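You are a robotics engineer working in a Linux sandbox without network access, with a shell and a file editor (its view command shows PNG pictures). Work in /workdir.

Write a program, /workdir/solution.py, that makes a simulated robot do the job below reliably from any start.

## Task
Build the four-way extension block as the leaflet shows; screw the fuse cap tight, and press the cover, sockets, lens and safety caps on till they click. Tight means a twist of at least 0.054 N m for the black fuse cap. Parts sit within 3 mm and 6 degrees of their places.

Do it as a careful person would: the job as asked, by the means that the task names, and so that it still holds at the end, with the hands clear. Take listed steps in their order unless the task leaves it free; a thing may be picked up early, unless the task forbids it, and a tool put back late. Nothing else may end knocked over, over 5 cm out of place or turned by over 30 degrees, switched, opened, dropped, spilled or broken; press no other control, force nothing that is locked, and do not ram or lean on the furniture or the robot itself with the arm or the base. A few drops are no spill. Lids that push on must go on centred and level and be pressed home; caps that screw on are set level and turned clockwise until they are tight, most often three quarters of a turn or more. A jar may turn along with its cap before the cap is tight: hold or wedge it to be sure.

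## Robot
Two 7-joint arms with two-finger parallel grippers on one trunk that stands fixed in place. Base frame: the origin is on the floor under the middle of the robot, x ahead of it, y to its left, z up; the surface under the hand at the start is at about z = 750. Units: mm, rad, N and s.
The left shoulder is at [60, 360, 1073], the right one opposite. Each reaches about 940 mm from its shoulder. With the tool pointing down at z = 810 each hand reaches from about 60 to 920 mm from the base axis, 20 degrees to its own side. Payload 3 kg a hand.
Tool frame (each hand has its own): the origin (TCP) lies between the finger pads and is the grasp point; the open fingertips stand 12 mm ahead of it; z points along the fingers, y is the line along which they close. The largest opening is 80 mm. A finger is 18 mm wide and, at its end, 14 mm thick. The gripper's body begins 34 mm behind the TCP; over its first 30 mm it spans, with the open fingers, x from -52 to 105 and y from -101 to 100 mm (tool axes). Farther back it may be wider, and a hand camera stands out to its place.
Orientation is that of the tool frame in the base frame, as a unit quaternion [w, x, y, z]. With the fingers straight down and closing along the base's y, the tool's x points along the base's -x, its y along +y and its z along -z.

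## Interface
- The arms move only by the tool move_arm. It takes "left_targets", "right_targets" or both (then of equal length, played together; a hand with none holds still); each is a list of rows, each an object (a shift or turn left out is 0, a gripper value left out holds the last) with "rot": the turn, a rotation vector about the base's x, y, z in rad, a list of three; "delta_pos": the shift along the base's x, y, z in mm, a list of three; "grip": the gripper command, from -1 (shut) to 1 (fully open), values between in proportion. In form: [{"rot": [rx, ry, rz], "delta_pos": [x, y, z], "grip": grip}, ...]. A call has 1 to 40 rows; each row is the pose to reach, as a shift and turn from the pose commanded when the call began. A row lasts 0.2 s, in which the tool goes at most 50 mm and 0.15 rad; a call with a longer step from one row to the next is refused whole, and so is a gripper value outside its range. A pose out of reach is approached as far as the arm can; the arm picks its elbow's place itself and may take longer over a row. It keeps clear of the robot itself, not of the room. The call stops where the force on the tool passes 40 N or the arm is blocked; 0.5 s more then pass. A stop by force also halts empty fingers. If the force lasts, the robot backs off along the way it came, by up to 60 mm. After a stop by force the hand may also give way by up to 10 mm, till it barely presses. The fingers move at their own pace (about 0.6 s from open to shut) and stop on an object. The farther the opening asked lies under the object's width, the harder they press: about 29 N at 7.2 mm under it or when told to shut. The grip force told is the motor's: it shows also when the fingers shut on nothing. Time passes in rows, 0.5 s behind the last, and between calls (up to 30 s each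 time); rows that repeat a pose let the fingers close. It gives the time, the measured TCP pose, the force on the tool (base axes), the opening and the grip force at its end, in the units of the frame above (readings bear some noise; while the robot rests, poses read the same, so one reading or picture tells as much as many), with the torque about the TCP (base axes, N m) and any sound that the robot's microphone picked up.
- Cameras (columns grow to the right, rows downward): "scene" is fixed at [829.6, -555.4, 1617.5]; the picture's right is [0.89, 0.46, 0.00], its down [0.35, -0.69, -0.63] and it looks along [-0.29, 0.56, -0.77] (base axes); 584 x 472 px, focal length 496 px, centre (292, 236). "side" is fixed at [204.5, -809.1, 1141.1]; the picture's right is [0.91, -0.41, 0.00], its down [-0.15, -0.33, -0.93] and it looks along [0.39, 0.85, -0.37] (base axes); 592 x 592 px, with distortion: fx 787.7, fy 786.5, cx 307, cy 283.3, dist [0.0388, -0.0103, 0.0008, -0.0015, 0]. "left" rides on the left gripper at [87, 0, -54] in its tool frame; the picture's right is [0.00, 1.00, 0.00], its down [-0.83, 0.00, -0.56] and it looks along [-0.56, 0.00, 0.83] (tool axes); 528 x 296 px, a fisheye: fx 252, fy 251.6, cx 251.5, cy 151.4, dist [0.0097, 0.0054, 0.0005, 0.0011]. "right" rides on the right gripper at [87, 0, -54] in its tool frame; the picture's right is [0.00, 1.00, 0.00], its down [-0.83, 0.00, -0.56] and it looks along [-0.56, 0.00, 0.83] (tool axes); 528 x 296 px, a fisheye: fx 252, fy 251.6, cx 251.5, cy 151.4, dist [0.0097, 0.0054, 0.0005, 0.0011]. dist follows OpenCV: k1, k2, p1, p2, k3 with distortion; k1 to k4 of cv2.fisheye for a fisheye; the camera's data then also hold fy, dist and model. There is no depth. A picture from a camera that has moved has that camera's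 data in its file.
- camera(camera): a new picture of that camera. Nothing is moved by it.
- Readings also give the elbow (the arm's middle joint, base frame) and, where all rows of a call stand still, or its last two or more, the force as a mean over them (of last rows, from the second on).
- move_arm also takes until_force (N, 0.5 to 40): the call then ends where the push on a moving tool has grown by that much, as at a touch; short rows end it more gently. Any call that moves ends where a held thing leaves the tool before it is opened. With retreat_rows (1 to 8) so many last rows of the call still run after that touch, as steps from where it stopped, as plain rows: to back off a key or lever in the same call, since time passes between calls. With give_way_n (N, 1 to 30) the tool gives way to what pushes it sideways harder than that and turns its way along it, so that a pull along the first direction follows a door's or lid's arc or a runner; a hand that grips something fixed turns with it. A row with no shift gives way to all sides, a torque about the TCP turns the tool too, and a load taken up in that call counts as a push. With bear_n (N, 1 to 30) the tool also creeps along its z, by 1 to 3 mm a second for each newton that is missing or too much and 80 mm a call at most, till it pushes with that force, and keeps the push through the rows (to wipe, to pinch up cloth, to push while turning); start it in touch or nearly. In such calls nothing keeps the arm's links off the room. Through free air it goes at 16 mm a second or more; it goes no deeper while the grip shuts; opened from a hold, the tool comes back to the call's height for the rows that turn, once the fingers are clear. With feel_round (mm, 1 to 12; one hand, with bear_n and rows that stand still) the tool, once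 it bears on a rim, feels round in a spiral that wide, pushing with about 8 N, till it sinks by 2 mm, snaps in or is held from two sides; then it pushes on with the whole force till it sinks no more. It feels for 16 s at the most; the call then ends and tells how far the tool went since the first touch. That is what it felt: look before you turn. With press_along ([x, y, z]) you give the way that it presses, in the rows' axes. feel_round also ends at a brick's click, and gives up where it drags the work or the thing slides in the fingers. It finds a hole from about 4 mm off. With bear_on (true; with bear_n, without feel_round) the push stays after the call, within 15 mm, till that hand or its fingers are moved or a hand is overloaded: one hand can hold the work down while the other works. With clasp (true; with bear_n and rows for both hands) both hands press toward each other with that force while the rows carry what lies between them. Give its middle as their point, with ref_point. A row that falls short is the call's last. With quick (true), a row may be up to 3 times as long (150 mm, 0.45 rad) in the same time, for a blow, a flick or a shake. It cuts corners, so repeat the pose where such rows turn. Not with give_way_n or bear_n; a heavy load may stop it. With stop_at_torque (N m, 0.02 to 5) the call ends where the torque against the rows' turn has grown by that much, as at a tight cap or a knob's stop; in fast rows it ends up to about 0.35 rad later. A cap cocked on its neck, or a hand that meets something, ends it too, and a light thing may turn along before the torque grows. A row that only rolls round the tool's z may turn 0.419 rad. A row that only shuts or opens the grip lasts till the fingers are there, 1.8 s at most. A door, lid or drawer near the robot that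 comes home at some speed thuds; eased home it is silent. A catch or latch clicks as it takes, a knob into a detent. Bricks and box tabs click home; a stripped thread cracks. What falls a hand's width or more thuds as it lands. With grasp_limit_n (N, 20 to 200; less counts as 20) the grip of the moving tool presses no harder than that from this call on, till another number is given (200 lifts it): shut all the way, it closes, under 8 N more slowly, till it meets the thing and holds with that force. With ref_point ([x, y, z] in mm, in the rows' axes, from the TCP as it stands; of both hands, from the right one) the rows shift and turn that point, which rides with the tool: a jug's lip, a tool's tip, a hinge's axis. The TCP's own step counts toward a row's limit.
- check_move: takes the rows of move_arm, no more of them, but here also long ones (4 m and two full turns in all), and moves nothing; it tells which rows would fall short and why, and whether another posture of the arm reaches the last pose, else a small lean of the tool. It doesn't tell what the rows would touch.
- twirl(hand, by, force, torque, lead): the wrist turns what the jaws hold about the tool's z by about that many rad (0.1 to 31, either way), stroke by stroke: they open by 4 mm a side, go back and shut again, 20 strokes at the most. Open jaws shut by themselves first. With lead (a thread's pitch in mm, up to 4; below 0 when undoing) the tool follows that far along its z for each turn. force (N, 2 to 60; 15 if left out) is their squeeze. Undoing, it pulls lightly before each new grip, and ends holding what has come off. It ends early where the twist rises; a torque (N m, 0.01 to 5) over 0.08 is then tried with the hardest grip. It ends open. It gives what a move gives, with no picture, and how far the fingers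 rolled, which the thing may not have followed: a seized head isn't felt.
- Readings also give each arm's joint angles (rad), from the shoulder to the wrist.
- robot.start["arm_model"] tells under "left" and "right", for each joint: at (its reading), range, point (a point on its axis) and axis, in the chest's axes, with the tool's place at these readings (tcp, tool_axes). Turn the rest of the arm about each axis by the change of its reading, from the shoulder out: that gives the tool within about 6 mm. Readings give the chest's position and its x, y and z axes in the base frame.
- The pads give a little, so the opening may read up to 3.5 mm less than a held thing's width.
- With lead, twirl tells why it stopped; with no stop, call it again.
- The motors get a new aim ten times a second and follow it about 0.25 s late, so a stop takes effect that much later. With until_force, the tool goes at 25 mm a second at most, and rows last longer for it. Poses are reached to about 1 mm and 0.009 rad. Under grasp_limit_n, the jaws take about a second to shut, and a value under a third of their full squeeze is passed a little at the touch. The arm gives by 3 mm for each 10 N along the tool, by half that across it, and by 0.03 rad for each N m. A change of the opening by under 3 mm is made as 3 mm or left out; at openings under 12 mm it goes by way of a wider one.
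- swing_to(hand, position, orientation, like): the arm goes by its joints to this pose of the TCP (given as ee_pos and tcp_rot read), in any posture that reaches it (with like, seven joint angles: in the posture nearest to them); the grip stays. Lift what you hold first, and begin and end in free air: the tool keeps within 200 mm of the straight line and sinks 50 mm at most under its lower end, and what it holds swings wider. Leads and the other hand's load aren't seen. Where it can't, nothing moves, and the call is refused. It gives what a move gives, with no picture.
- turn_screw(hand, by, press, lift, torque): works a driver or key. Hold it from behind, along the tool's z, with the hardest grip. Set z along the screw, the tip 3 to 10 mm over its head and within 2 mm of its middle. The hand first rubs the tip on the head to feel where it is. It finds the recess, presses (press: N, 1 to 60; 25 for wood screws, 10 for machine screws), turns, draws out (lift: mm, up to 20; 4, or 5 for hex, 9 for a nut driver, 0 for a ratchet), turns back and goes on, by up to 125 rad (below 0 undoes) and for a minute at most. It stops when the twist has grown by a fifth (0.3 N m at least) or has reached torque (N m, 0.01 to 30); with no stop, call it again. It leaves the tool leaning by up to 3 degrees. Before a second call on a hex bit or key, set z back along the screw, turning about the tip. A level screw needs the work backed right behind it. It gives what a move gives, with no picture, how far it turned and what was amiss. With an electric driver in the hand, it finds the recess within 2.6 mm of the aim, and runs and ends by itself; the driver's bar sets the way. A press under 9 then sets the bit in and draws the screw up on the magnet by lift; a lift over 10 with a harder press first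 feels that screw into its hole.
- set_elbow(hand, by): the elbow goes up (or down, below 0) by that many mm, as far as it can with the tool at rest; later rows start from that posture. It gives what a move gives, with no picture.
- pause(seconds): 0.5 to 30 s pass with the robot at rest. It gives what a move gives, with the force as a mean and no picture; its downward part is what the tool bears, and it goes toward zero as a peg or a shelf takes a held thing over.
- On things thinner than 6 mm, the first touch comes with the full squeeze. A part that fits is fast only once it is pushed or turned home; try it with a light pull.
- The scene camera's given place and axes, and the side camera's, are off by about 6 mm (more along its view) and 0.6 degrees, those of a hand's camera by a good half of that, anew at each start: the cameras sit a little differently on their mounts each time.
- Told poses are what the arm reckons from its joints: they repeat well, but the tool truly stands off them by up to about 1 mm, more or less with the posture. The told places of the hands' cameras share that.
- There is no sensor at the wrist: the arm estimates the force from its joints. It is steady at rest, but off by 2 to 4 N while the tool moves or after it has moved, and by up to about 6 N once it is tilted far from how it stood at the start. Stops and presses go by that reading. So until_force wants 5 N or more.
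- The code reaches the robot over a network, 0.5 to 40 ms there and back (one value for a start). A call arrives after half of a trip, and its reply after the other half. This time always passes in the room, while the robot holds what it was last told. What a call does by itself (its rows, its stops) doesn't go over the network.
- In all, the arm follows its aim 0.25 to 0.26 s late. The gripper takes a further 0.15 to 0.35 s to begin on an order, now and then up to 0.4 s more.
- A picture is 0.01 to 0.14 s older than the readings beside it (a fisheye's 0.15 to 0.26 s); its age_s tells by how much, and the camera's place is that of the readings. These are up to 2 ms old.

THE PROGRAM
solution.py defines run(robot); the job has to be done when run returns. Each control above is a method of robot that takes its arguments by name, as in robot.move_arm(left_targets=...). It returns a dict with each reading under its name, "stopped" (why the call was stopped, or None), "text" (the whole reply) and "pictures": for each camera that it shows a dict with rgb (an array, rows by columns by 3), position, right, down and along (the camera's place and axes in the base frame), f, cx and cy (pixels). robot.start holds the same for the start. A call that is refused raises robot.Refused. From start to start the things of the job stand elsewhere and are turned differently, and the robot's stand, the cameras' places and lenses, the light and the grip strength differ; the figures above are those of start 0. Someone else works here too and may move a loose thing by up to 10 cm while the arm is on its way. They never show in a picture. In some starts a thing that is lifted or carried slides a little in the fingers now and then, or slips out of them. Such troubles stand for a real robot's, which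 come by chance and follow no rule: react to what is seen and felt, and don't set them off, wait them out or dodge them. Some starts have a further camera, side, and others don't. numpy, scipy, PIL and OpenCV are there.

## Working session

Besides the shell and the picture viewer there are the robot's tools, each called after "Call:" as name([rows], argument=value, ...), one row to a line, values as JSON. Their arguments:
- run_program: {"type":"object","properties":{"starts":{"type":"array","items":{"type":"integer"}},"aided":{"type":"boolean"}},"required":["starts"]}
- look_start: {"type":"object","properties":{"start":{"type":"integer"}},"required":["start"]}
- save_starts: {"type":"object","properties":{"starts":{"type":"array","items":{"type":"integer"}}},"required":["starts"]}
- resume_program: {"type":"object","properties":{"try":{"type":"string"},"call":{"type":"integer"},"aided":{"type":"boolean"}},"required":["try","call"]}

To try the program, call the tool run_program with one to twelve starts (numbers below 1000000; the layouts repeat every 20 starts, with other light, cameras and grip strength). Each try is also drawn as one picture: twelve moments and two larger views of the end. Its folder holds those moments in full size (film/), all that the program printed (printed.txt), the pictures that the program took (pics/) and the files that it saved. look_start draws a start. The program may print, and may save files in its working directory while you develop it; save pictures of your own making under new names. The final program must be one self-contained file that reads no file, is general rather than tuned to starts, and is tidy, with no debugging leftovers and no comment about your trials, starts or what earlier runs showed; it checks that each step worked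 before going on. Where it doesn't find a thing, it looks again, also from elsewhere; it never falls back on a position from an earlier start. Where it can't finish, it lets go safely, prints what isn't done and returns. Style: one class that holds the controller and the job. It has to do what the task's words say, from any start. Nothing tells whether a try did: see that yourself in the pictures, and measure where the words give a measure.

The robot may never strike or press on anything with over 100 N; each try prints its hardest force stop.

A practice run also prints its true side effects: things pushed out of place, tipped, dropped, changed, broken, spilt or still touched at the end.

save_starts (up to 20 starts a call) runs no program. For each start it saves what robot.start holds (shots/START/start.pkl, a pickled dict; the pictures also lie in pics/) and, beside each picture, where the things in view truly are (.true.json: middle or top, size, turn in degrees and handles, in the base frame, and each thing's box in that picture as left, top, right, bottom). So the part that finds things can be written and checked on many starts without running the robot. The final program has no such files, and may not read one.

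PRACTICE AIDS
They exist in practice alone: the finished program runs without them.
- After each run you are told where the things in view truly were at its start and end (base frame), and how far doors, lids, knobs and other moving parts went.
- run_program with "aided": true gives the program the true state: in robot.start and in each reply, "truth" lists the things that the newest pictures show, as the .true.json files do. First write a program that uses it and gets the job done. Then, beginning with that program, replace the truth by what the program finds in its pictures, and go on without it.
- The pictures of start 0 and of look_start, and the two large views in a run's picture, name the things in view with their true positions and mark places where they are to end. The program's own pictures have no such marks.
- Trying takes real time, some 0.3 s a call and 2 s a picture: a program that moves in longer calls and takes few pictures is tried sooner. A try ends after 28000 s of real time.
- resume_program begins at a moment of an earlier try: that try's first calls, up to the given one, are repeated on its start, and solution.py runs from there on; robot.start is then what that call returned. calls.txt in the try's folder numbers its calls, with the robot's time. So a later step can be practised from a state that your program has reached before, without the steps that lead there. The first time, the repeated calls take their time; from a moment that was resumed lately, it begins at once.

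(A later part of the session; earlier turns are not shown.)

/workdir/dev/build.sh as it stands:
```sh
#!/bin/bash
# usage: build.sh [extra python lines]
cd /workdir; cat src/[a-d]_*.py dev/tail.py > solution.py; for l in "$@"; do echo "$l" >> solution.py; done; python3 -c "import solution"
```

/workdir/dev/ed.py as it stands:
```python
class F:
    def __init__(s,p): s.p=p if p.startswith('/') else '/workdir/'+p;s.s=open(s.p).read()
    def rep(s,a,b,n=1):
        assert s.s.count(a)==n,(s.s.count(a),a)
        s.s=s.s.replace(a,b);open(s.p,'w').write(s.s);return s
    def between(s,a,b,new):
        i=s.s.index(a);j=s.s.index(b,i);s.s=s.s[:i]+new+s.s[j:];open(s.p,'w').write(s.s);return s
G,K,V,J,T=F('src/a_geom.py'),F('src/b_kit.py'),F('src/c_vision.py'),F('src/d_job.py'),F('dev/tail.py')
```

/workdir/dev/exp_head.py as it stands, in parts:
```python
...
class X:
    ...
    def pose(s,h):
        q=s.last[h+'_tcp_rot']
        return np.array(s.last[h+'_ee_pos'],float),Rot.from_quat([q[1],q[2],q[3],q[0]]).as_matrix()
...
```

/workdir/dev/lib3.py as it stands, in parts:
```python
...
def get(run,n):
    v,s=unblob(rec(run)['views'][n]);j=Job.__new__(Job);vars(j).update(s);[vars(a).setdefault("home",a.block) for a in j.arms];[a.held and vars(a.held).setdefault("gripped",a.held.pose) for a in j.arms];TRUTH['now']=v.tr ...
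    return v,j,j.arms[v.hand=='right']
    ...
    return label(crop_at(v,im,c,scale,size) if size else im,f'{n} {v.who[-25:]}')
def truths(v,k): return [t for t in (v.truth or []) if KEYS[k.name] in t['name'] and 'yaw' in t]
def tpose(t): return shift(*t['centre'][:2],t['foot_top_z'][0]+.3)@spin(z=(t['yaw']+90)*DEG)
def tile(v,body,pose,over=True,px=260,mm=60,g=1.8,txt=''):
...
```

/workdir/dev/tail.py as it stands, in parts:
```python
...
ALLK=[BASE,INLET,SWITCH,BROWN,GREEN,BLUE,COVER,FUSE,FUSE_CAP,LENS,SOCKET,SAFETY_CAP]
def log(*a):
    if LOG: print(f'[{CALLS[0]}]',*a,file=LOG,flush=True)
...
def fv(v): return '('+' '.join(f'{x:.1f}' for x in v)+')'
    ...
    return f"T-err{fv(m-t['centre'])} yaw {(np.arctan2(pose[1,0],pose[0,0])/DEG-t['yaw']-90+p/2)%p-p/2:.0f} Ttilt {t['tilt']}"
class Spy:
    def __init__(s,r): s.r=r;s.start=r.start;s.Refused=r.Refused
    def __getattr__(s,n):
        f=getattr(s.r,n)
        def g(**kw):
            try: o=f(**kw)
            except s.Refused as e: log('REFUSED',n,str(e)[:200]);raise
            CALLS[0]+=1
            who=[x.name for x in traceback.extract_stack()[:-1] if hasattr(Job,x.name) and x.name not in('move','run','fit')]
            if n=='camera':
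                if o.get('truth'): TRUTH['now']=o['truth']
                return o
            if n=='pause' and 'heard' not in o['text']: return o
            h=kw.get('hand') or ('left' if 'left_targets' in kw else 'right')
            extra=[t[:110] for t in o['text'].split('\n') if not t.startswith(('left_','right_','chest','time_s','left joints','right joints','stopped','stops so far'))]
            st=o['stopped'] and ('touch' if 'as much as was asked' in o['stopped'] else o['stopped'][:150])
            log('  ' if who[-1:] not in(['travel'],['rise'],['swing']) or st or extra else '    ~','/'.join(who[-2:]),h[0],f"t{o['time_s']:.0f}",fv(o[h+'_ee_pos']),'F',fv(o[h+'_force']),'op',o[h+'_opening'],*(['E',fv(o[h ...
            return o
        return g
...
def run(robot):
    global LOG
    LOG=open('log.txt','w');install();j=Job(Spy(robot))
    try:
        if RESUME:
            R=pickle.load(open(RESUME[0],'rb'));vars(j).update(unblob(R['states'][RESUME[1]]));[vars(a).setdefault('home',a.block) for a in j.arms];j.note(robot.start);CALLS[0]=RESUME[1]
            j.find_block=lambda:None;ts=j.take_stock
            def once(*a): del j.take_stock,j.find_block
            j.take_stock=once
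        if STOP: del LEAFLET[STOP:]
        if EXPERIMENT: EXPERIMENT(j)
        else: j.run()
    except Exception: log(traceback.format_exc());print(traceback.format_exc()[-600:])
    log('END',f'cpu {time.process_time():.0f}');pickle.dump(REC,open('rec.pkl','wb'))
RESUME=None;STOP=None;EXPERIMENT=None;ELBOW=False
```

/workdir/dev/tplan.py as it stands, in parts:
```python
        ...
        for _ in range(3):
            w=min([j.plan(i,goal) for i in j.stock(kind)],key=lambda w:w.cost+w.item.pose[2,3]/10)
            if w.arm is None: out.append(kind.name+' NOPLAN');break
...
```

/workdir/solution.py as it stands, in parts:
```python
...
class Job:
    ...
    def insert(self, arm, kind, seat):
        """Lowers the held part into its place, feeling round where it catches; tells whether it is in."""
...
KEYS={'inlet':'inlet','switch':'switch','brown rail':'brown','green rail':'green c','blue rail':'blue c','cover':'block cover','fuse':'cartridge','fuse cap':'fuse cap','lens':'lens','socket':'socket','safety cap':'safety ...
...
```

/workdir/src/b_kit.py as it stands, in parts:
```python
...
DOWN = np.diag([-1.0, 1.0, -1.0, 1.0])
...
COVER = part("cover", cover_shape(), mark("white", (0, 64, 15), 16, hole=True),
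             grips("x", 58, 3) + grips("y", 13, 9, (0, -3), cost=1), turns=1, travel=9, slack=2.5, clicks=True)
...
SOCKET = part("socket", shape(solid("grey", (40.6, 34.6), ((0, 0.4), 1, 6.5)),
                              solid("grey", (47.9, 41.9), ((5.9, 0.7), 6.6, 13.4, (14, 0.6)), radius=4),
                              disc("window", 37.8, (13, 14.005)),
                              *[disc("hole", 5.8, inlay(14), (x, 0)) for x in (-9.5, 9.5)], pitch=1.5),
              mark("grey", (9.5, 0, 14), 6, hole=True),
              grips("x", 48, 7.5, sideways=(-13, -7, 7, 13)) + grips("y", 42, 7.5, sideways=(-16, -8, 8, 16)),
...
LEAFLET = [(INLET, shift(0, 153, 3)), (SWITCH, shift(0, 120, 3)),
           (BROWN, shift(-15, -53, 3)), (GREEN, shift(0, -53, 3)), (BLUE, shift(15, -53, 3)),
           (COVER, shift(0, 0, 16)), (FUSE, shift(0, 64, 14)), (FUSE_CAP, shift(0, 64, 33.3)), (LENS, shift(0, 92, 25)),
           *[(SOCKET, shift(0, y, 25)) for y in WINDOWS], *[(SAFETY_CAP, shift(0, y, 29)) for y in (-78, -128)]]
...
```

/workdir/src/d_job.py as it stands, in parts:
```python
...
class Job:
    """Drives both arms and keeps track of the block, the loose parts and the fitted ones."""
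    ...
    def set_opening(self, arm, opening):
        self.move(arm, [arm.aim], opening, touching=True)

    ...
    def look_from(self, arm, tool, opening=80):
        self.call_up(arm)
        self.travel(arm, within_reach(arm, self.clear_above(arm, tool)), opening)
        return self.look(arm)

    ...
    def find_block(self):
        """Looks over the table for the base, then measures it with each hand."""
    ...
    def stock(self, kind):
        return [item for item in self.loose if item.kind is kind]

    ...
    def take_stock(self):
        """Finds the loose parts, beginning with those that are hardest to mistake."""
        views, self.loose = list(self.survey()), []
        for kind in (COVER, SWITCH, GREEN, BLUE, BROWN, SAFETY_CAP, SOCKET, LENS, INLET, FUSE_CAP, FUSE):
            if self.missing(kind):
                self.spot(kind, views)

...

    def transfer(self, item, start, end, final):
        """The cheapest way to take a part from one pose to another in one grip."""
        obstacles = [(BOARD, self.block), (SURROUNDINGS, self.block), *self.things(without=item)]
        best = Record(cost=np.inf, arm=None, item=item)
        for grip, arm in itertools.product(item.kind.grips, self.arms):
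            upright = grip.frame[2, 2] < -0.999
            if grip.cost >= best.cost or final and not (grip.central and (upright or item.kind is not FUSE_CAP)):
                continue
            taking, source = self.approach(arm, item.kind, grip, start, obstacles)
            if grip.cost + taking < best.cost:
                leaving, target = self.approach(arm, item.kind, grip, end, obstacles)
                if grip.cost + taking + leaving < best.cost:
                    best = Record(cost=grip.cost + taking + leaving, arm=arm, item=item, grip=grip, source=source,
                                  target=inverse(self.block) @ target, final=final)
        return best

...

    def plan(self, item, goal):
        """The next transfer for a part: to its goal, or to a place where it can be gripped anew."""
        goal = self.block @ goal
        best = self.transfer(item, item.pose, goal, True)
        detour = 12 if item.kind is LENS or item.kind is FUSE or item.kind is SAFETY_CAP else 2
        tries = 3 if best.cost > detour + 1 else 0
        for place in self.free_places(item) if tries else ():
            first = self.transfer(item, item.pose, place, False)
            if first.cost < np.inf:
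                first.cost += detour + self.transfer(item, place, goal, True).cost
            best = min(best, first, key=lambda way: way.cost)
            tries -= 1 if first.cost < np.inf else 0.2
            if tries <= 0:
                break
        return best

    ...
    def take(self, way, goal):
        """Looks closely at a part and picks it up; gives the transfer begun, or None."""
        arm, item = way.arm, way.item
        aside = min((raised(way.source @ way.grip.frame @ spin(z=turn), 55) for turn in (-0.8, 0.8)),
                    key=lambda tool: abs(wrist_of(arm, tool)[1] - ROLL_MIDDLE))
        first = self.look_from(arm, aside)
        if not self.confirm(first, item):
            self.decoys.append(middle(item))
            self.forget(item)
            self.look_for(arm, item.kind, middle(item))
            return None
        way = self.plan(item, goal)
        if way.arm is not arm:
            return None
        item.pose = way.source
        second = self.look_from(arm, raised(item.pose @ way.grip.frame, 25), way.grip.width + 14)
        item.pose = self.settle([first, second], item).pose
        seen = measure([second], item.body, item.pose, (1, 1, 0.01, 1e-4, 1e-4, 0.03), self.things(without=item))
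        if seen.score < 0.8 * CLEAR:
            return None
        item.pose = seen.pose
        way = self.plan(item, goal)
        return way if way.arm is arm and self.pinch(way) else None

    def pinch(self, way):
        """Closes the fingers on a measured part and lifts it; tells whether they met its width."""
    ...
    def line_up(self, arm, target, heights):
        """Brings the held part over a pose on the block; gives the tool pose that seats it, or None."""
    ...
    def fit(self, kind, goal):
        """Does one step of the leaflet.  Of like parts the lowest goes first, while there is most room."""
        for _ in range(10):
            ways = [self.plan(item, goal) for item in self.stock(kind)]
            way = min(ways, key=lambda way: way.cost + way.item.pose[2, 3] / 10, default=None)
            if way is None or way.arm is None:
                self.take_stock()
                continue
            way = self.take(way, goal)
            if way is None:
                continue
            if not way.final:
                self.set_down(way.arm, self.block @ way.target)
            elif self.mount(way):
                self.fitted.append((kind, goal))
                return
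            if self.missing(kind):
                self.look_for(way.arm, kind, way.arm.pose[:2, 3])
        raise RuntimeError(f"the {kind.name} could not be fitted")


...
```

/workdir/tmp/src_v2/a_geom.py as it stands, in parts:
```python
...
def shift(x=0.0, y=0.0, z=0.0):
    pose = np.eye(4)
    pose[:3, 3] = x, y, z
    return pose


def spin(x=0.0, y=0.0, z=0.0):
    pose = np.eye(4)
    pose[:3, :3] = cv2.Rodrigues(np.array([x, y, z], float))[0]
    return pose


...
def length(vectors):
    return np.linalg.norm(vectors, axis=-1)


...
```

```bash
cd /workdir && for r in 013_start62 013_start73 005_start2 007_start2 008_start2 009_start2; do echo == $r; grep -B4 -A3 "left the" runs/$r/log.txt | cut -c1-170; done
```

```text
== 013_start62
[150]     ~ pinch/travel l t218 (526.2 355.3 815.5) F (-1.5 1.3 -1.6) op 24.6 E311  
[151]    pinch/lower l t220 (526.0 355.4 793.7) F (-1.2 1.6 -0.7) op 24.6 E306  
[152]    pinch/set_opening l t221 (526.0 355.4 793.5) F (-1.5 1.6 -0.9) op 15.2 E306  
[153]     ~ pinch/rise l t222 (526.0 355.5 818.5) F (-2.2 2.1 -3.0) op 17.2 E312  
[154]    bring/travel l t222 (525.7 355.6 822.6) F (-3.2 1.7 -2.1) op 0.0 E313 stopped in row 1 (left hand): the held thing left the tool; the commanded pose is now the m
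[156]  MOUNT FAILED
[157]     ~ look_from/travel l t224 (496.1 355.9 912.7) F (-0.7 0.7 -0.5) op 79.8 E371  
[159] spot brown rail 0.51 (525.7 304.3 768.5|-0.0 -0.0 0.1)
--
[430]     ~ pinch/travel r t715 (699.6 -275.3 811.4) F (-2.3 1.9 -1.0) op 21.9 E-291  
[431]    pinch/lower r t717 (698.8 -274.8 786.9) F (-0.6 0.8 -1.0) op 21.9 E-289  
[432]    pinch/set_opening r t718 (699.0 -274.7 788.0) F (-0.7 1.3 -0.1) op 11.5 E-289  
[433]     ~ pinch/rise r t719 (699.0 -275.1 812.7) F (0.4 1.0 -0.3) op 11.5 E-291  
[434]    bring/travel r t720 (685.7 -234.6 844.6) F (0.1 1.1 0.0) op 0.0 E-283 stopped in row 3 (right hand): the held thing left the tool; the commanded pose is now the 
[436]  MOUNT FAILED
[437]     ~ look_from/travel r t723 (655.7 -234.7 912.2) F (-0.6 0.4 -0.1) op 79.8 E-290  
[439] spot lens 0.16 (772.0 -231.0 762.5|0.0 -0.0 0.0)
== 013_start73
[362]     ~ pinch/travel r t590 (539.6 -164.4 792.5) F (-0.7 1.1 2.7) op 56.8 E-223  
[363]    pinch/lower r t591 (539.1 -164.5 770.3) F (-0.6 -1.1 1.3) op 56.8 E-217  
[364]    pinch/set_opening r t593 (539.0 -164.5 770.4) F (-0.5 -1.2 1.3) op 47.5 E-217  
[365]     ~ pinch/rise r t594 (538.8 -164.2 795.1) F (-1.4 1.5 -0.2) op 47.5 E-222  
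[366]    bring/travel r t596 (617.9 -117.5 844.3) F (-0.9 0.4 2.1) op 1.2 E-226 stopped in row 9 (right hand): the held thing left the tool; the commanded pose is now the
[368]  MOUNT FAILED
[369]     ~ look_from/travel r t600 (587.8 -117.1 912.7) F (0.8 -0.5 1.2) op 79.5 E-239  
[371] spot socket 0.71 (598.6 -127.5 762.7|0.0 0.0 136.2)
--
[462]     ~ pinch/travel r t725 (716.6 -254.6 836.5) F (1.4 0.2 1.5) op 56.5 E-300  
[463]     ~ pinch/travel r t726 (717.4 -254.9 804.0) F (-0.3 1.4 0.8) op 56.5 E-293  
[464]    pinch/lower r t728 (717.2 -254.5 781.7) F (0.9 1.9 1.9) op 56.5 E-292  
[465]    pinch/set_opening r t729 (717.2 -254.5 781.5) F (0.9 1.7 1.8) op 47.5 E-292  
[466]    pinch/rise r t731 (716.9 -254.7 806.0) F (0.5 1.8 0.9) op 37.5 E-294 stopped in row 2 (right hand): the held thing left the tool; the commanded pose is now the m
[467]    bring/travel r t731 (716.8 -254.6 815.0) F (0.1 0.7 0.2) op 0.0 E-295 stopped in row 1 (right hand): the held thing left the tool; the commanded pose is now the 
[469]  MOUNT FAILED
[470]     ~ look_from/travel r t735 (695.7 -254.5 882.7) F (0.7 0.5 0.5) op 80.0 E-277  
[471]     ~ look_from/travel r t736 (686.7 -253.8 912.2) F (-0.5 1.7 -0.3) op 80.0 E-269  
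== 005_start2
== 007_start2
[330]     ~ pinch/travel r t612 (535.9 -228.7 802.7) F (-0.9 1.9 -0.1) op 56.6  
[331]    pinch/lower r t614 (535.5 -229.4 780.7) F (0.1 1.6 0.0) op 56.6  
[332]    pinch/set_opening r t616 (535.4 -229.4 780.5) F (0.1 1.5 0.0) op 47.7  
[333]     ~ pinch/rise r t617 (535.5 -228.7 805.2) F (-2.1 2.3 0.7) op 48.1  
[334]    line_up/travel r t618 (535.2 -229.1 814.6) F (-0.2 1.3 -1.3) op 0.0 stopped in row 1 (right hand): the held thing left the tool; the commanded pose is now the me
[335]  held False  (0.0 0.0 0.0|0.0 -0.0 0.0) T-err(0.2 1.2 33.6) yaw -1 Ttilt 0
[336]     ~ look_from/travel r t621 (505.0 -229.1 912.8) F (-1.6 1.8 0.0) op 79.4  
[337] spot socket 0.73 (535.4 -229.9 762.3|0.0 0.0 -0.6)
== 008_start2
== 009_start2grep: runs/005_start2/log.txt: No such file or directory
```

```bash
cd /workdir/dev && cat > e_.py <<'E'
from ed import *
J.rep('''    def transfer(self, item, start, end, final):''','''
    def transfer(self, arms, item, start, end, final):''')
J.s=J.s.replace('\n\n\n    def transfer','\n\n    def transfer')
J.rep('itertools.product(item.kind.grips, self.arms)','itertools.product(item.kind.grips, arms)')
J.rep('def plan(self, item, goal):','def plan(self, arms, item, goal):')
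J.rep('self.transfer(item, item.pose, goal, True)','self.transfer(arms, item, item.pose, goal, True)')
J.rep('self.transfer(item, item.pose, place, False)','self.transfer(arms, item, item.pose, place, False)')
J.rep('self.transfer(item, place, goal, True)','self.transfer(self.arms, item, place, goal, True)')
J.rep('''        way = self.plan(item, goal)
        if way.arm is not arm:
            return None
''','''        limit, way = way.cost + 2, self.plan([arm], item, goal)
        if way.cost > limit:
            return None
''')
J.rep('''        way = self.plan(item, goal)
        return way if way.arm is arm and self.pinch(way) else None''','''        way = self.plan([arm], item, goal)
        return way if way.cost < limit + 2 and self.pinch(way) else None''')
J.rep('ways = [self.plan(item, goal)','ways = [self.plan(self.arms, item, goal)')
T.rep('''            try: o=f(**kw)
''','''            try: o=slip(f,kw) if n=='move_arm' and SLIP else f(**kw)
''')
T.rep('class Spy:','''SLIPAT=[None];RNG=[None]
def slip(f,kw):
    h='left' if 'left_targets' in kw else 'right';arm=JOB[0].arms[h=='right'];key=h+'_targets'
    who=[x.name for x in traceback.extract_stack()]
    if not arm.held or not('bring' in who or 'pinch' in who): return f(**kw)
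    name=arm.held.way.item.kind.name
    if 'pinch' in who:
        SLIPAT[0]=None
        if SLIP.get(name,0)>0: SLIP[name]-=1;SLIPAT[0]=RNG[0].uniform(*SLIPD)
    if SLIPAT[0] is None: return f(**kw)
    rows=kw[key];P=np.array([[0,0,0]]+[r['delta_pos'] for r in rows]);d=np.cumsum(length(np.diff(P,axis=0)))
    if d[-1]<SLIPAT[0]: SLIPAT[0]-=d[-1];return f(**kw)
    k=int(np.searchsorted(d,SLIPAT[0]));SLIPAT[0]=None
    rows=[dict(r) for r in rows[:k+2]]
    for r in rows[max(k-1,0):]: r['grip']=max(arm.opening+7,13)/40-1
    f(**{key:rows});o=f(**{key:[{'grip':-1}]});o['stopped']='EMULATED: the held thing left the tool';return o
class Spy:''')
T.rep("j=Job(Spy(robot))\n","j=JOB[0]=Job(Spy(robot));RNG[0]=np.random.default_rng(int(robot.start['left_ee_pos'][0]*10)+SEED)\n")
T.rep("ELBOW=False","ELBOW=False;SLIP={};SLIPD=(15,160);SEED=0")
E
python3 e_.py; sed -i 's/j.plan(i,goal)/j.plan(j.arms,i,goal)/' tplan.py
cat > x3.py <<'E'
SLIP={k.name:9 for k in ALLK};SLIPD=(25,200)
def EXPERIMENT(j):
    j.find_block();j.take_stock()
    for kind,goal in list(LEAFLET):
        if kind is not COVER and not (kind is SOCKET and len(j.fitted)>9):
            for _ in range(3):
                way=min([j.plan(j.arms,i,goal) for i in j.stock(kind)],key=lambda w:w.cost+w.item.pose[2,3]/10,default=None)
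                way=way and way.arm and j.take(way,goal)
                if way: break
            if way:
                arm=way.arm
                j.line_up(arm,way.target,[40])
                if arm.held: j.set_opening(arm,70);arm.held=None
                p=arm.pose[:3,3]
                v=j.look_from(arm,shift(p[0]-30,p[1],j.block[2,3]+150)@DOWN)
                T=truths(v,kind)
                if T:
                    t=min(T,key=lambda t:length(t['centre'][:2]-p[:2]))
                    log('DROP',kind.name,v.n,'from',fv(p-way.source[:3,3]),'moved',fv(t['centre']-p),'rel',fv(t['centre']-j.block[:3,3]),'tilt',t['tilt'],'yaw',t['yaw'],t.get('foot_top_z'),t.get('size'))
                    if t['tilt']>10:
                        for yaw,z in ((0.8,55),(-0.3,35)):
                            j.look_from(arm,shift(*np.add(t['centre'],(0,0,z)))@spin(z=yaw*-arm.side)@DOWN)
                else: log('DROP',kind.name,'NOT SEEN')
        j.fitted.append((kind,goal))
E
./build.sh "$(cat x3.py)"; cat ../shots/0/pics/*right*.true.json | head -c 900
```

```text
{"time_s": 0.0, "things": [{"name": "black mains inlet", "centre": [744.0, 474.0, 773.0], "size": [20.0, 28.0, 23.0], "yaw": 57.0, "tilt": 0, "foot_top_z": [762.0, 785.0], "box": [483, 180, 499, 200]}, {"name": "brown contact rail", "centre": [525.0, 355.0, 778.0], "size": [190.0, 10.0, 20.0], "yaw": -90.0, "tilt": 0, "foot_top_z": [768.0, 788.0], "box": [473, 90, 529, 110]}, {"name": "green contact rail", "centre": [575.0, 355.0, 778.0], "size": [190.0, 10.0, 20.0], "yaw": -90.0, "tilt": 0, "foot_top_z": [768.0, 788.0], "box": [463, 118, 519, 133]}, {"name": "blue contact rail", "centre": [625.0, 355.0, 778.0], "size": [190.0, 10.0, 20.0], "yaw": -90.0, "tilt": 0, "foot_top_z": [768.0, 788.0], "box": [453, 143, 510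, 154]}, {"name": "red push switch", "centre": [695.0, 325.0, 779.0], "size": [20.0, 26.0, 34.0], "yaw": -90.0, "tilt": 0, "foot_top_z": [762.0, 796.0], "box": [454, 168, 473,
```

Call:
run_program(starts=[41,46,47,49,51,52], aided=true)

```text
start 41: the program ran to its end; ended at 170 s after 106 calls; force stops 0; side effects: none; picture: runs/014_start41/film.png
truly, at the start (base frame, mm): black mains inlet middle [677.0, 530.0, 773.0], turned 80.0 degrees; brown contact rail middle [575.0, 405.0, 778.0], turned -90.0 degrees; green contact rail middle [625.0, 405.0, 778.0], turned -90.0 degrees; blue contact rail middle [675.0, 405.0, 778.0], turned -90.0 degrees; red push switch middle [751.0, 533.0, 779.0], turned 152.0 degrees; cartridge fuse middle [745.0, 320.0, 778.0], turned -90.0 degrees; white extension block cover middle [740.0, 100.0, 769.0], turned -90.0 degrees; black fuse cap middle [750.0, -120.0, 770.0], turned -90.0 degrees; orange pilot lens middle [750.0, -175.0, 777.0], turned -90.0 degrees; grey socket insert middle [476.0, -202.0, 757.0], turned 4.0 degrees; grey socket insert middle [493.0, -279.0, 759.0], turned 127.0 degrees; grey socket insert middle [667.0, -130.0, 769.0], turned -90.0 degrees; grey socket insert middle [667.0, -205.0, 769.0], turned -90.0 degrees; yellow safety cap middle [585.0, -280.0, 776.0], turned -90.0 degrees; yellow safety cap middle [667.0, -280.0, 776.0], turned -90.0 degrees; white extension block base middle [630.0, 100.0, 778.0], turned -90.0 degrees
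truly, at the end (base frame, mm): black mains inlet middle [657.0, 404.0, 776.0], turned -56.0 degrees; brown contact rail middle [575.0, 405.0, 778.0], turned -90.0 degrees; green contact rail middle [625.0, 405.0, 778.0], turned -90.0 degrees; blue contact rail middle [675.0, 405.0, 778.0], turned -90.0 degrees; red push switch middle [751.0, 533.0, 779.0], turned 152.0 degrees; cartridge fuse middle [745.0, 320.0, 778.0], turned -90.0 degrees; white extension block cover middle [740.0, 100.0, 769.0], turned -90.0 degrees; black fuse cap middle [750.0, -120.0, 770.0], turned -90.0 degrees; orange pilot lens middle [750.0, -175.0, 777.0], turned -90.0 degrees; grey socket insert middle [476.0, -202.0, 757.0], turned 4.0 degrees; grey socket insert middle [493.0, -279.0, 759.0], turned 127.0 degrees; grey socket insert middle [667.0, -130.0, 769.0], turned -90.0 degrees; grey socket insert middle [667.0, -205.0, 769.0], turned -90.0 degrees; yellow safety cap middle [585.0, -280.0, 776.0], turned -90.0 degrees; yellow safety cap middle [667.0, -280.0, 776.0], turned -90.0 degrees; white extension block base middle [630.0, 100.0, 778.0], turned -90.0 degrees
Traceback (most recent call last):
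  File "solution.py", line 1353, in run
    if EXPERIMENT: EXPERIMENT(j)
                   ~~~~~~~~~~^^^
  File "solution.py", line 1373, in EXPERIMENT
    T=truths(v,kind)
      ^^^^^^
NameError: name 'truths' is not defined

start 46: the program ran to its end; ended at 170 s after 107 calls; force stops 0; side effects: none; picture: runs/014_start46/film.png
truly, at the start (base frame, mm): black mains inlet middle [736.0, 418.0, 773.0], turned 94.0 degrees; brown contact rail middle [575.0, 305.0, 778.0], turned -90.0 degrees; green contact rail middle [625.0, 305.0, 778.0], turned -90.0 degrees; blue contact rail middle [675.0, 305.0, 778.0], turned -90.0 degrees; red push switch middle [745.0, 275.0, 779.0], turned -90.0 degrees; cartridge fuse middle [745.0, 220.0, 778.0], turned -90.0 degrees; white extension block cover middle [740.0, 0.0, 769.0], turned -90.0 degrees; black fuse cap middle [750.0, -220.0, 770.0], turned -90.0 degrees; orange pilot lens middle [750.0, -275.0, 777.0], turned -90.0 degrees; grey socket insert middle [585.0, -230.0, 769.0], turned -90.0 degrees; grey socket insert middle [496.0, -205.0, 759.0], turned 101.0 degrees; grey socket insert middle [667.0, -230.0, 769.0], turned -90.0 degrees; grey socket insert middle [667.0, -305.0, 769.0], turned -90.0 degrees; yellow safety cap middle [506.0, -441.0, 762.0], turned 94.0 degrees; yellow safety cap middle [667.0, -380.0, 776.0], turned -90.0 degrees; white extension block base middle [630.0, 0.0, 778.0], turned -90.0 degrees
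truly, at the end (base frame, mm): black mains inlet middle [705.0, 351.0, 773.0], turned 45.0 degrees; brown contact rail middle [575.0, 305.0, 778.0], turned -90.0 degrees; green contact rail middle [625.0, 305.0, 778.0], turned -90.0 degrees; blue contact rail middle [675.0, 305.0, 778.0], turned -90.0 degrees; red push switch middle [745.0, 275.0, 779.0], turned -90.0 degrees; cartridge fuse middle [745.0, 220.0, 778.0], turned -90.0 degrees; white extension block cover middle [740.0, 0.0, 769.0], turned -90.0 degrees; black fuse cap middle [750.0, -220.0, 770.0], turned -90.0 degrees; orange pilot lens middle [750.0, -275.0, 777.0], turned -90.0 degrees; grey socket insert middle [585.0, -230.0, 769.0], turned -90.0 degrees; grey socket insert middle [496.0, -205.0, 759.0], turned 101.0 degrees; grey socket insert middle [667.0, -230.0, 769.0], turned -90.0 degrees; grey socket insert middle [667.0, -305.0, 769.0], turned -90.0 degrees; yellow safety cap middle [506.0, -441.0, 762.0], turned 94.0 degrees; yellow safety cap middle [667.0, -380.0, 776.0], turned -90.0 degrees; white extension block base middle [630.0, 0.0, 778.0], turned -90.0 degrees
truly, parts that move: top left built-in cupboard drawer slides from 0 (shut) to 353 (open) mm: 0 at the start, 0 to 0 on the way, 0 at the end
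Traceback (most recent call last):
  File "solution.py", line 1353, in run
    if EXPERIMENT: EXPERIMENT(j)
                   ~~~~~~~~~~^^^
  File "solution.py", line 1373, in EXPERIMENT
    T=truths(v,kind)
      ^^^^^^
NameError: name 'truths' is not defined

start 47: the program ran to its end; ended at 210 s after 123 calls; force stops 0; side effects: none; picture: runs/014_start47/film.png
truly, at the start (base frame, mm): black mains inlet middle [810.0, 376.0, 773.0], turned -124.0 degrees; brown contact rail middle [625.0, 255.0, 778.0], turned -90.0 degrees; green contact rail middle [675.0, 255.0, 778.0], turned -90.0 degrees; blue contact rail middle [725.0, 255.0, 778.0], turned -90.0 degrees; red push switch middle [795.0, 225.0, 779.0], turned -90.0 degrees; cartridge fuse middle [795.0, 170.0, 778.0], turned -90.0 degrees; white extension block cover middle [790.0, -50.0, 769.0], turned -90.0 degrees; black fuse cap middle [800.0, -270.0, 770.0], turned -90.0 degrees; orange pilot lens middle [800.0, -325.0, 777.0], turned -90.0 degrees; grey socket insert middle [534.0, -294.0, 757.0], turned -85.0 degrees; grey socket insert middle [635.0, -355.0, 769.0], turned -90.0 degrees; grey socket insert middle [717.0, -280.0, 769.0], turned -90.0 degrees; grey socket insert middle [717.0, -355.0, 769.0], turned -90.0 degrees; yellow safety cap middle [538.0, -218.0, 762.0], turned 114.0 degrees; yellow safety cap middle [717.0, -430.0, 776.0], turned -90.0 degrees; white extension block base middle [680.0, -50.0, 778.0], turned -90.0 degrees
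truly, at the end (base frame, mm): black mains inlet middle [775.0, 305.0, 773.0], turned -115.0 degrees; brown contact rail middle [625.0, 255.0, 778.0], turned -90.0 degrees; green contact rail middle [675.0, 255.0, 778.0], turned -90.0 degrees; blue contact rail middle [725.0, 255.0, 778.0], turned -90.0 degrees; red push switch middle [845.0, 197.0, 779.0], turned -118.0 degrees; cartridge fuse middle [795.0, 170.0, 778.0], turned -90.0 degrees; white extension block cover middle [790.0, -50.0, 769.0], turned -90.0 degrees; black fuse cap middle [800.0, -270.0, 770.0], turned -90.0 degrees; orange pilot lens middle [800.0, -325.0, 777.0], turned -90.0 degrees; grey socket insert middle [534.0, -294.0, 757.0], turned -85.0 degrees; grey socket insert middle [635.0, -355.0, 769.0], turned -90.0 degrees; grey socket insert middle [717.0, -280.0, 769.0], turned -90.0 degrees; grey socket insert middle [717.0, -355.0, 769.0], turned -90.0 degrees; yellow safety cap middle [538.0, -218.0, 762.0], turned 114.0 degrees; yellow safety cap middle [717.0, -430.0, 776.0], turned -90.0 degrees; white extension block base middle [680.0, -50.0, 778.0], turned -90.0 degrees
truly, parts that move: top left built-in cupboard drawer slides from 0 (shut) to 353 (open) mm: 0 at the start, 0 to 0 on the way, 0 at the end
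Traceback (most recent call last):
  File "solution.py", line 1353, in run
    if EXPERIMENT: EXPERIMENT(j)
                   ~~~~~~~~~~^^^
  File "solution.py", line 1373, in EXPERIMENT
    T=truths(v,kind)
      ^^^^^^
NameError: name 'truths' is not defined

start 49: the program ran to its end; ended at 170 s after 103 calls; force stops 0; side effects: none; picture: runs/014_start49/film.png
truly, at the start (base frame, mm): black mains inlet middle [700.0, 520.0, 773.0], turned 16.0 degrees; brown contact rail middle [525.0, 405.0, 778.0], turned -90.0 degrees; green contact rail middle [575.0, 405.0, 778.0], turned -90.0 degrees; blue contact rail middle [625.0, 405.0, 778.0], turned -90.0 degrees; red push switch middle [695.0, 375.0, 779.0], turned -90.0 degrees; cartridge fuse middle [695.0, 320.0, 778.0], turned -90.0 degrees; white extension block cover middle [690.0, 100.0, 769.0], turned -90.0 degrees; black fuse cap middle [700.0, -120.0, 770.0], turned -90.0 degrees; orange pilot lens middle [700.0, -175.0, 777.0], turned -90.0 degrees; grey socket insert middle [440.0, -190.0, 757.0], turned 80.0 degrees; grey socket insert middle [430.0, -125.0, 757.0], turned -172.0 degrees; grey socket insert middle [617.0, -130.0, 769.0], turned -90.0 degrees; grey socket insert middle [617.0, -205.0, 769.0], turned -90.0 degrees; yellow safety cap middle [448.0, -299.0, 762.0], turned 144.0 degrees; yellow safety cap middle [617.0, -280.0, 776.0], turned -90.0 degrees; white extension block base middle [580.0, 100.0, 778.0], turned -90.0 degrees
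truly, at the end (base frame, mm): black mains inlet middle [649.0, 410.0, 773.0], turned -28.0 degrees; brown contact rail middle [525.0, 405.0, 778.0], turned -90.0 degrees; green contact rail middle [575.0, 405.0, 778.0], turned -90.0 degrees; blue contact rail middle [625.0, 405.0, 778.0], turned -90.0 degrees; red push switch middle [695.0, 375.0, 779.0], turned -90.0 degrees; cartridge fuse middle [695.0, 320.0, 778.0], turned -90.0 degrees; white extension block cover middle [690.0, 100.0, 769.0], turned -90.0 degrees; black fuse cap middle [700.0, -120.0, 770.0], turned -90.0 degrees; orange pilot lens middle [700.0, -175.0, 777.0], turned -90.0 degrees; grey socket insert middle [440.0, -190.0, 757.0], turned 80.0 degrees; grey socket insert middle [430.0, -125.0, 757.0], turned -172.0 degrees; grey socket insert middle [617.0, -130.0, 769.0], turned -90.0 degrees; grey socket insert middle [617.0, -205.0, 769.0], turned -90.0 degrees; yellow safety cap middle [448.0, -299.0, 762.0], turned 144.0 degrees; yellow safety cap middle [617.0, -280.0, 776.0], turned -90.0 degrees; white extension block base middle [580.0, 100.0, 778.0], turned -90.0 degrees
truly, parts that move: top left built-in cupboard drawer slides from 0 (shut) to 353 (open) mm: 0 at the start, 0 to 0 on the way, 0 at the end
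Traceback (most recent call last):
  File "solution.py", line 1353, in run
    if EXPERIMENT: EXPERIMENT(j)
                   ~~~~~~~~~~^^^
  File "solution.py", line 1373, in EXPERIMENT
    T=truths(v,kind)
      ^^^^^^
NameError: name 'truths' is not defined

start 51: the program ran to its end; ended at 175 s after 109 calls; force stops 0; side effects: none; picture: runs/014_start51/film.png
truly, at the start (base frame, mm): black mains inlet middle [617.0, 540.0, 773.0], turned -88.0 degrees; brown contact rail middle [525.0, 405.0, 778.0], turned -90.0 degrees; green contact rail middle [575.0, 405.0, 778.0], turned -90.0 degrees; blue contact rail middle [625.0, 405.0, 778.0], turned -90.0 degrees; red push switch middle [714.0, 519.0, 779.0], turned -138.0 degrees; cartridge fuse middle [695.0, 320.0, 778.0], turned -90.0 degrees; white extension block cover middle [690.0, 100.0, 769.0], turned -90.0 degrees; black fuse cap middle [700.0, -120.0, 770.0], turned -90.0 degrees; orange pilot lens middle [700.0, -175.0, 777.0], turned -90.0 degrees; grey socket insert middle [443.0, -43.0, 759.0], turned -132.0 degrees; grey socket insert middle [443.0, -122.0, 759.0], turned 134.0 degrees; grey socket insert middle [617.0, -130.0, 769.0], turned -90.0 degrees; grey socket insert middle [617.0, -205.0, 769.0], turned -90.0 degrees; yellow safety cap middle [454.0, -188.0, 762.0], turned -47.0 degrees; yellow safety cap middle [617.0, -280.0, 776.0], turned -90.0 degrees; white extension block base middle [580.0, 100.0, 778.0], turned -90.0 degrees
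truly, at the end (base frame, mm): black mains inlet middle [605.0, 443.0, 773.0], turned -90.0 degrees; brown contact rail middle [525.0, 405.0, 778.0], turned -90.0 degrees; green contact rail middle [575.0, 405.0, 778.0], turned -90.0 degrees; blue contact rail middle [625.0, 405.0, 778.0], turned -90.0 degrees; red push switch middle [714.0, 519.0, 779.0], turned -138.0 degrees; cartridge fuse middle [695.0, 320.0, 778.0], turned -90.0 degrees; white extension block cover middle [690.0, 100.0, 769.0], turned -90.0 degrees; black fuse cap middle [700.0, -120.0, 770.0], turned -90.0 degrees; orange pilot lens middle [700.0, -175.0, 777.0], turned -90.0 degrees; grey socket insert middle [443.0, -43.0, 759.0], turned -132.0 degrees; grey socket insert middle [443.0, -122.0, 759.0], turned 134.0 degrees; grey socket insert middle [617.0, -130.0, 769.0], turned -90.0 degrees; grey socket insert middle [617.0, -205.0, 769.0], turned -90.0 degrees; yellow safety cap middle [454.0, -188.0, 762.0], turned -47.0 degrees; yellow safety cap middle [617.0, -280.0, 776.0], turned -90.0 degrees; white extension block base middle [580.0, 100.0, 778.0], turned -90.0 degrees
Traceback (most recent call last):
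  File "solution.py", line 1353, in run
    if EXPERIMENT: EXPERIMENT(j)
                   ~~~~~~~~~~^^^
  File "solution.py", line 1373, in EXPERIMENT
    T=truths(v,kind)
      ^^^^^^
NameError: name 'truths' is not defined

start 52: the program ran to its end; ended at 170 s after 108 calls; force stops 0; side effects: none; picture: runs/014_start52/film.png
truly, at the start (base frame, mm): black mains inlet middle [669.0, 431.0, 773.0], turned 66.0 degrees; brown contact rail middle [525.0, 305.0, 778.0], turned -90.0 degrees; green contact rail middle [575.0, 305.0, 778.0], turned -90.0 degrees; blue contact rail middle [625.0, 305.0, 778.0], turned -90.0 degrees; red push switch middle [728.0, 414.0, 779.0], turned 136.0 degrees; cartridge fuse middle [695.0, 220.0, 778.0], turned -90.0 degrees; white extension block cover middle [690.0, 0.0, 769.0], turned -90.0 degrees; black fuse cap middle [700.0, -220.0, 770.0], turned -90.0 degrees; orange pilot lens middle [700.0, -275.0, 777.0], turned -90.0 degrees; grey socket insert middle [434.0, -230.0, 757.0], turned 112.0 degrees; grey socket insert middle [535.0, -305.0, 769.0], turned -90.0 degrees; grey socket insert middle [617.0, -230.0, 769.0], turned -90.0 degrees; grey socket insert middle [617.0, -305.0, 769.0], turned -90.0 degrees; yellow safety cap middle [430.0, -349.0, 762.0], turned -98.0 degrees; yellow safety cap middle [617.0, -380.0, 776.0], turned -90.0 degrees; white extension block base middle [580.0, 0.0, 778.0], turned -90.0 degrees
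truly, at the end (base frame, mm): black mains inlet middle [599.0, 296.0, 772.0], turned -45.0 degrees; brown contact rail middle [525.0, 305.0, 778.0], turned -90.0 degrees; green contact rail middle [575.0, 305.0, 778.0], turned -90.0 degrees; blue contact rail middle [625.0, 305.0, 778.0], turned -90.0 degrees; red push switch middle [728.0, 414.0, 779.0], turned 136.0 degrees; cartridge fuse middle [695.0, 220.0, 778.0], turned -90.0 degrees; white extension block cover middle [690.0, 0.0, 769.0], turned -90.0 degrees; black fuse cap middle [700.0, -220.0, 770.0], turned -90.0 degrees; orange pilot lens middle [700.0, -275.0, 777.0], turned -90.0 degrees; grey socket insert middle [434.0, -230.0, 757.0], turned 112.0 degrees; grey socket insert middle [535.0, -305.0, 769.0], turned -90.0 degrees; grey socket insert middle [617.0, -230.0, 769.0], turned -90.0 degrees; grey socket insert middle [617.0, -305.0, 769.0], turned -90.0 degrees; yellow safety cap middle [430.0, -349.0, 762.0], turned -98.0 degrees; yellow safety cap middle [617.0, -380.0, 776.0], turned -90.0 degrees; white extension block base middle [580.0, 0.0, 778.0], turned -90.0 degrees
truly, parts that move: top left built-in cupboard drawer slides from 0 (shut) to 353 (open) mm: 0 at the start, 0 to 0 on the way, 0 at the end
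Traceback (most recent call last):
  File "solution.py", line 1353, in run
    if EXPERIMENT: EXPERIMENT(j)
                   ~~~~~~~~~~^^^
  File "solution.py", line 1373, in EXPERIMENT
    T=truths(v,kind)
      ^^^^^^
NameError: name 'truths' is not defined
```

```bash
cd /workdir/dev && cat > e_.py <<'E'
from ed import *
T.rep('SLIPAT=[None];',"def truths(v,k): return [t for t in (v.truth or []) if KEYS[k.name] in t['name'] and 'yaw' in t]\nSLIPAT=[None];")
E
python3 e_.py; sed -i "s/t\['centre'\]\[:2\]-p/np.array(t['centre'][:2])-p/" x3.py; ./build.sh "$(cat x3.py)"; python3 -m pyflakes ../solution.py 2>&1 | head -3; cat > names.py <<'E'
import sys,dis,builtins,types
sys.path.insert(0,'/workdir');import solution
def walk(c):
    for i in dis.get_instructions(c):
        if i.opname in('LOAD_GLOBAL',) and not hasattr(solution,i.argval) and not hasattr(builtins,i.argval): print('UNDEFINED',i.argval,'in',c.co_name)
    for k in c.co_consts:
        if isinstance(k,types.CodeType): walk(k)
walk(compile(open('/workdir/solution.py').read(),'s','exec'))
E
sed -i 's/python3 -c "import solution"/python3 dev\/names.py/' build.sh; ./build.sh "$(cat x3.py)"; rm -rf ../runs/014_*
```

```text
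python3.13: No module named pyflakes
```

Call:
run_program(starts=[41,46,49,52], aided=true)

```text
start 41: the program ran to its end; ended at 442 s after 328 calls; force stops 0; side effects: none; picture: runs/015_start41/film.png
truly, at the start (base frame, mm): black mains inlet middle [677.0, 530.0, 773.0], turned 80.0 degrees; brown contact rail middle [575.0, 405.0, 778.0], turned -90.0 degrees; green contact rail middle [625.0, 405.0, 778.0], turned -90.0 degrees; blue contact rail middle [675.0, 405.0, 778.0], turned -90.0 degrees; red push switch middle [751.0, 533.0, 779.0], turned 152.0 degrees; cartridge fuse middle [745.0, 320.0, 778.0], turned -90.0 degrees; white extension block cover middle [740.0, 100.0, 769.0], turned -90.0 degrees; black fuse cap middle [750.0, -120.0, 770.0], turned -90.0 degrees; orange pilot lens middle [750.0, -175.0, 777.0], turned -90.0 degrees; grey socket insert middle [476.0, -202.0, 757.0], turned 4.0 degrees; grey socket insert middle [493.0, -279.0, 759.0], turned 127.0 degrees; grey socket insert middle [667.0, -130.0, 769.0], turned -90.0 degrees; grey socket insert middle [667.0, -205.0, 769.0], turned -90.0 degrees; yellow safety cap middle [585.0, -280.0, 776.0], turned -90.0 degrees; yellow safety cap middle [667.0, -280.0, 776.0], turned -90.0 degrees; white extension block base middle [630.0, 100.0, 778.0], turned -90.0 degrees
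truly, at the end (base frame, mm): black mains inlet middle [648.0, 425.0, 773.0], turned 165.0 degrees; brown contact rail middle [599.0, 311.0, 766.0], turned -102.0 degrees; green contact rail middle [626.0, 283.0, 781.0], turned -90.0 degrees; blue contact rail middle [671.0, 403.0, 778.0], turned -90.0 degrees; red push switch middle [711.0, 427.0, 779.0], turned 131.0 degrees; cartridge fuse middle [745.0, 320.0, 778.0], turned -85.0 degrees; white extension block cover middle [740.0, 100.0, 769.0], turned -90.0 degrees; black fuse cap middle [682.0, -26.0, 770.0], turned -100.0 degrees; orange pilot lens middle [729.0, -111.0, 771.0], turned -82.0 degrees; grey socket insert middle [481.0, -196.0, 757.0], turned 7.0 degrees; grey socket insert middle [493.0, -279.0, 759.0], turned 127.0 degrees; grey socket insert middle [667.0, -129.0, 769.0], turned -91.0 degrees; grey socket insert middle [667.0, -205.0, 769.0], turned -90.0 degrees; yellow safety cap middle [584.0, -280.0, 776.0], turned -89.0 degrees; yellow safety cap middle [649.0, -159.0, 772.0], turned -96.0 degrees; white extension block base middle [630.0, 100.0, 778.0], turned -90.0 degrees

start 46: the program ran to its end; ended at 699 s after 435 calls; force stops 0; side effects: none; picture: runs/015_start46/film.png
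truly, at the start (base frame, mm): black mains inlet middle [736.0, 418.0, 773.0], turned 94.0 degrees; brown contact rail middle [575.0, 305.0, 778.0], turned -90.0 degrees; green contact rail middle [625.0, 305.0, 778.0], turned -90.0 degrees; blue contact rail middle [675.0, 305.0, 778.0], turned -90.0 degrees; red push switch middle [745.0, 275.0, 779.0], turned -90.0 degrees; cartridge fuse middle [745.0, 220.0, 778.0], turned -90.0 degrees; white extension block cover middle [740.0, 0.0, 769.0], turned -90.0 degrees; black fuse cap middle [750.0, -220.0, 770.0], turned -90.0 degrees; orange pilot lens middle [750.0, -275.0, 777.0], turned -90.0 degrees; grey socket insert middle [585.0, -230.0, 769.0], turned -90.0 degrees; grey socket insert middle [496.0, -205.0, 759.0], turned 101.0 degrees; grey socket insert middle [667.0, -230.0, 769.0], turned -90.0 degrees; grey socket insert middle [667.0, -305.0, 769.0], turned -90.0 degrees; yellow safety cap middle [506.0, -441.0, 762.0], turned 94.0 degrees; yellow safety cap middle [667.0, -380.0, 776.0], turned -90.0 degrees; white extension block base middle [630.0, 0.0, 778.0], turned -90.0 degrees
truly, at the end (base frame, mm): black mains inlet middle [701.0, 289.0, 773.0], turned 22.0 degrees; brown contact rail middle [602.0, 225.0, 766.0], turned -100.0 degrees; green contact rail middle [639.0, 271.0, 767.0], turned -100.0 degrees; blue contact rail middle [679.0, 160.0, 769.0], turned -68.0 degrees; red push switch middle [745.0, 275.0, 779.0], turned -90.0 degrees; cartridge fuse middle [745.0, 220.0, 778.0], turned -90.0 degrees; white extension block cover middle [741.0, 0.0, 769.0], turned -90.0 degrees; black fuse cap middle [681.0, -121.0, 774.0], turned -95.0 degrees; orange pilot lens middle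 [729.0, -211.0, 771.0], turned -79.0 degrees; grey socket insert middle [585.0, -230.0, 769.0], turned -90.0 degrees; grey socket insert middle [577.0, -160.0, 769.0], turned 94.0 degrees; grey socket insert middle [667.0, -229.0, 769.0], turned -91.0 degrees; grey socket insert middle [667.0, -306.0, 769.0], turned -90.0 degrees; yellow safety cap middle [480.0, -442.0, 760.0], turned 127.0 degrees; yellow safety cap middle [656.0, -270.0, 774.0], turned 87.0 degrees; white extension block base middle [630.0, 0.0, 778.0], turned -90.0 degrees
truly, parts that move: top left built-in cupboard drawer slides from 0 (shut) to 353 (open) mm: 0 at the start, 0 to 0 on the way, 0 at the end

start 49: the program ran to its end; ended at 442 s after 323 calls; force stops 0; side effects: none; picture: runs/015_start49/film.png
truly, at the start (base frame, mm): black mains inlet middle [700.0, 520.0, 773.0], turned 16.0 degrees; brown contact rail middle [525.0, 405.0, 778.0], turned -90.0 degrees; green contact rail middle [575.0, 405.0, 778.0], turned -90.0 degrees; blue contact rail middle [625.0, 405.0, 778.0], turned -90.0 degrees; red push switch middle [695.0, 375.0, 779.0], turned -90.0 degrees; cartridge fuse middle [695.0, 320.0, 778.0], turned -90.0 degrees; white extension block cover middle [690.0, 100.0, 769.0], turned -90.0 degrees; black fuse cap middle [700.0, -120.0, 770.0], turned -90.0 degrees; orange pilot lens middle [700.0, -175.0, 777.0], turned -90.0 degrees; grey socket insert middle [440.0, -190.0, 757.0], turned 80.0 degrees; grey socket insert middle [430.0, -125.0, 757.0], turned -172.0 degrees; grey socket insert middle [617.0, -130.0, 769.0], turned -90.0 degrees; grey socket insert middle [617.0, -205.0, 769.0], turned -90.0 degrees; yellow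 safety cap middle [448.0, -299.0, 762.0], turned 144.0 degrees; yellow safety cap middle [617.0, -280.0, 776.0], turned -90.0 degrees; white extension block base middle [580.0, 100.0, 778.0], turned -90.0 degrees
truly, at the end (base frame, mm): black mains inlet middle [651.0, 414.0, 773.0], turned -27.0 degrees; brown contact rail middle [543.0, 247.0, 779.0], turned -90.0 degrees; green contact rail middle [575.0, 337.0, 778.0], turned -90.0 degrees; blue contact rail middle [625.0, 405.0, 778.0], turned -90.0 degrees; red push switch middle [671.0, 298.0, 779.0], turned -93.0 degrees; cartridge fuse middle [615.0, 211.0, 786.0], turned -100.0 degrees; white extension block cover middle [690.0, 100.0, 769.0], turned -90.0 degrees; black fuse cap middle [631.0, -18.0, 774.0], turned -100.0 degrees; orange pilot lens middle [701.0, -181.0, 780.0], turned -92.0 degrees; grey socket insert middle [510.0, -110.0, 769.0], turned 85.0 degrees; grey socket insert middle [430.0, -125.0, 757.0], turned -172.0 degrees; grey socket insert middle [617.0, -130.0, 769.0], turned -90.0 degrees; grey socket insert middle [617.0, -205.0, 769.0], turned -90.0 degrees; yellow safety cap middle [419.0, -270.0, 762.0], turned 164.0 degrees; yellow safety cap middle [616.0, -280.0, 776.0], turned -90.0 degrees; white extension block base middle [580.0, 100.0, 778.0], turned -90.0 degrees
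truly, parts that move: top left built-in cupboard drawer slides from 0 (shut) to 353 (open) mm: 0 at the start, 0 to 0 on the way, 0 at the end

start 52: the program ran to its end; ended at 438 s after 306 calls; force stops 0; side effects: none; picture: runs/015_start52/film.png
truly, at the start (base frame, mm): black mains inlet middle [669.0, 431.0, 773.0], turned 66.0 degrees; brown contact rail middle [525.0, 305.0, 778.0], turned -90.0 degrees; green contact rail middle [575.0, 305.0, 778.0], turned -90.0 degrees; blue contact rail middle [625.0, 305.0, 778.0], turned -90.0 degrees; red push switch middle [728.0, 414.0, 779.0], turned 136.0 degrees; cartridge fuse middle [695.0, 220.0, 778.0], turned -90.0 degrees; white extension block cover middle [690.0, 0.0, 769.0], turned -90.0 degrees; black fuse cap middle [700.0, -220.0, 770.0], turned -90.0 degrees; orange pilot lens middle [700.0, -275.0, 777.0], turned -90.0 degrees; grey socket insert middle [434.0, -230.0, 757.0], turned 112.0 degrees; grey socket insert middle [535.0, -305.0, 769.0], turned -90.0 degrees; grey socket insert middle [617.0, -230.0, 769.0], turned -90.0 degrees; grey socket insert middle [617.0, -305.0, 769.0], turned -90.0 degrees; yellow safety cap middle [430.0, -349.0, 762.0], turned -98.0 degrees; yellow safety cap middle [617.0, -380.0, 776.0], turned -90.0 degrees; white extension block base middle [580.0, 0.0, 778.0], turned -90.0 degrees
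truly, at the end (base frame, mm): black mains inlet middle [597.0, 291.0, 772.0], turned 168.0 degrees; brown contact rail middle [514.0, 296.0, 769.0], turned -88.0 degrees; green contact rail middle [575.0, 255.0, 776.0], turned -90.0 degrees; blue contact rail middle [625.0, 299.0, 778.0], turned -90.0 degrees; red push switch middle [675.0, 305.0, 779.0], turned 119.0 degrees; cartridge fuse middle [695.0, 220.0, 778.0], turned -90.0 degrees; white extension block cover middle [690.0, 0.0, 769.0], turned -90.0 degrees; black fuse cap middle [741.0, -270.0, 770.0], turned -65.0 degrees; orange pilot lens middle [653.0, -338.0, 769.0], turned -53.0 degrees; grey socket insert middle [438.0, -230.0, 757.0], turned 118.0 degrees; grey socket insert middle [535.0, -305.0, 769.0], turned -90.0 degrees; grey socket insert middle [617.0, -230.0, 769.0], turned -90.0 degrees; grey socket insert middle [617.0, -305.0, 769.0], turned -90.0 degrees; yellow safety cap middle [348.0, -302.0, 761.0], turned 161.0 degrees; yellow safety cap middle [618.0, -380.0, 776.0], turned -89.0 degrees; white extension block base middle [580.0, 0.0, 778.0], turned -90.0 degrees
truly, parts that move: top left built-in cupboard drawer slides from 0 (shut) to 353 (open) mm: 0 at the start, 0 to 0 on the way, 0 at the end
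```

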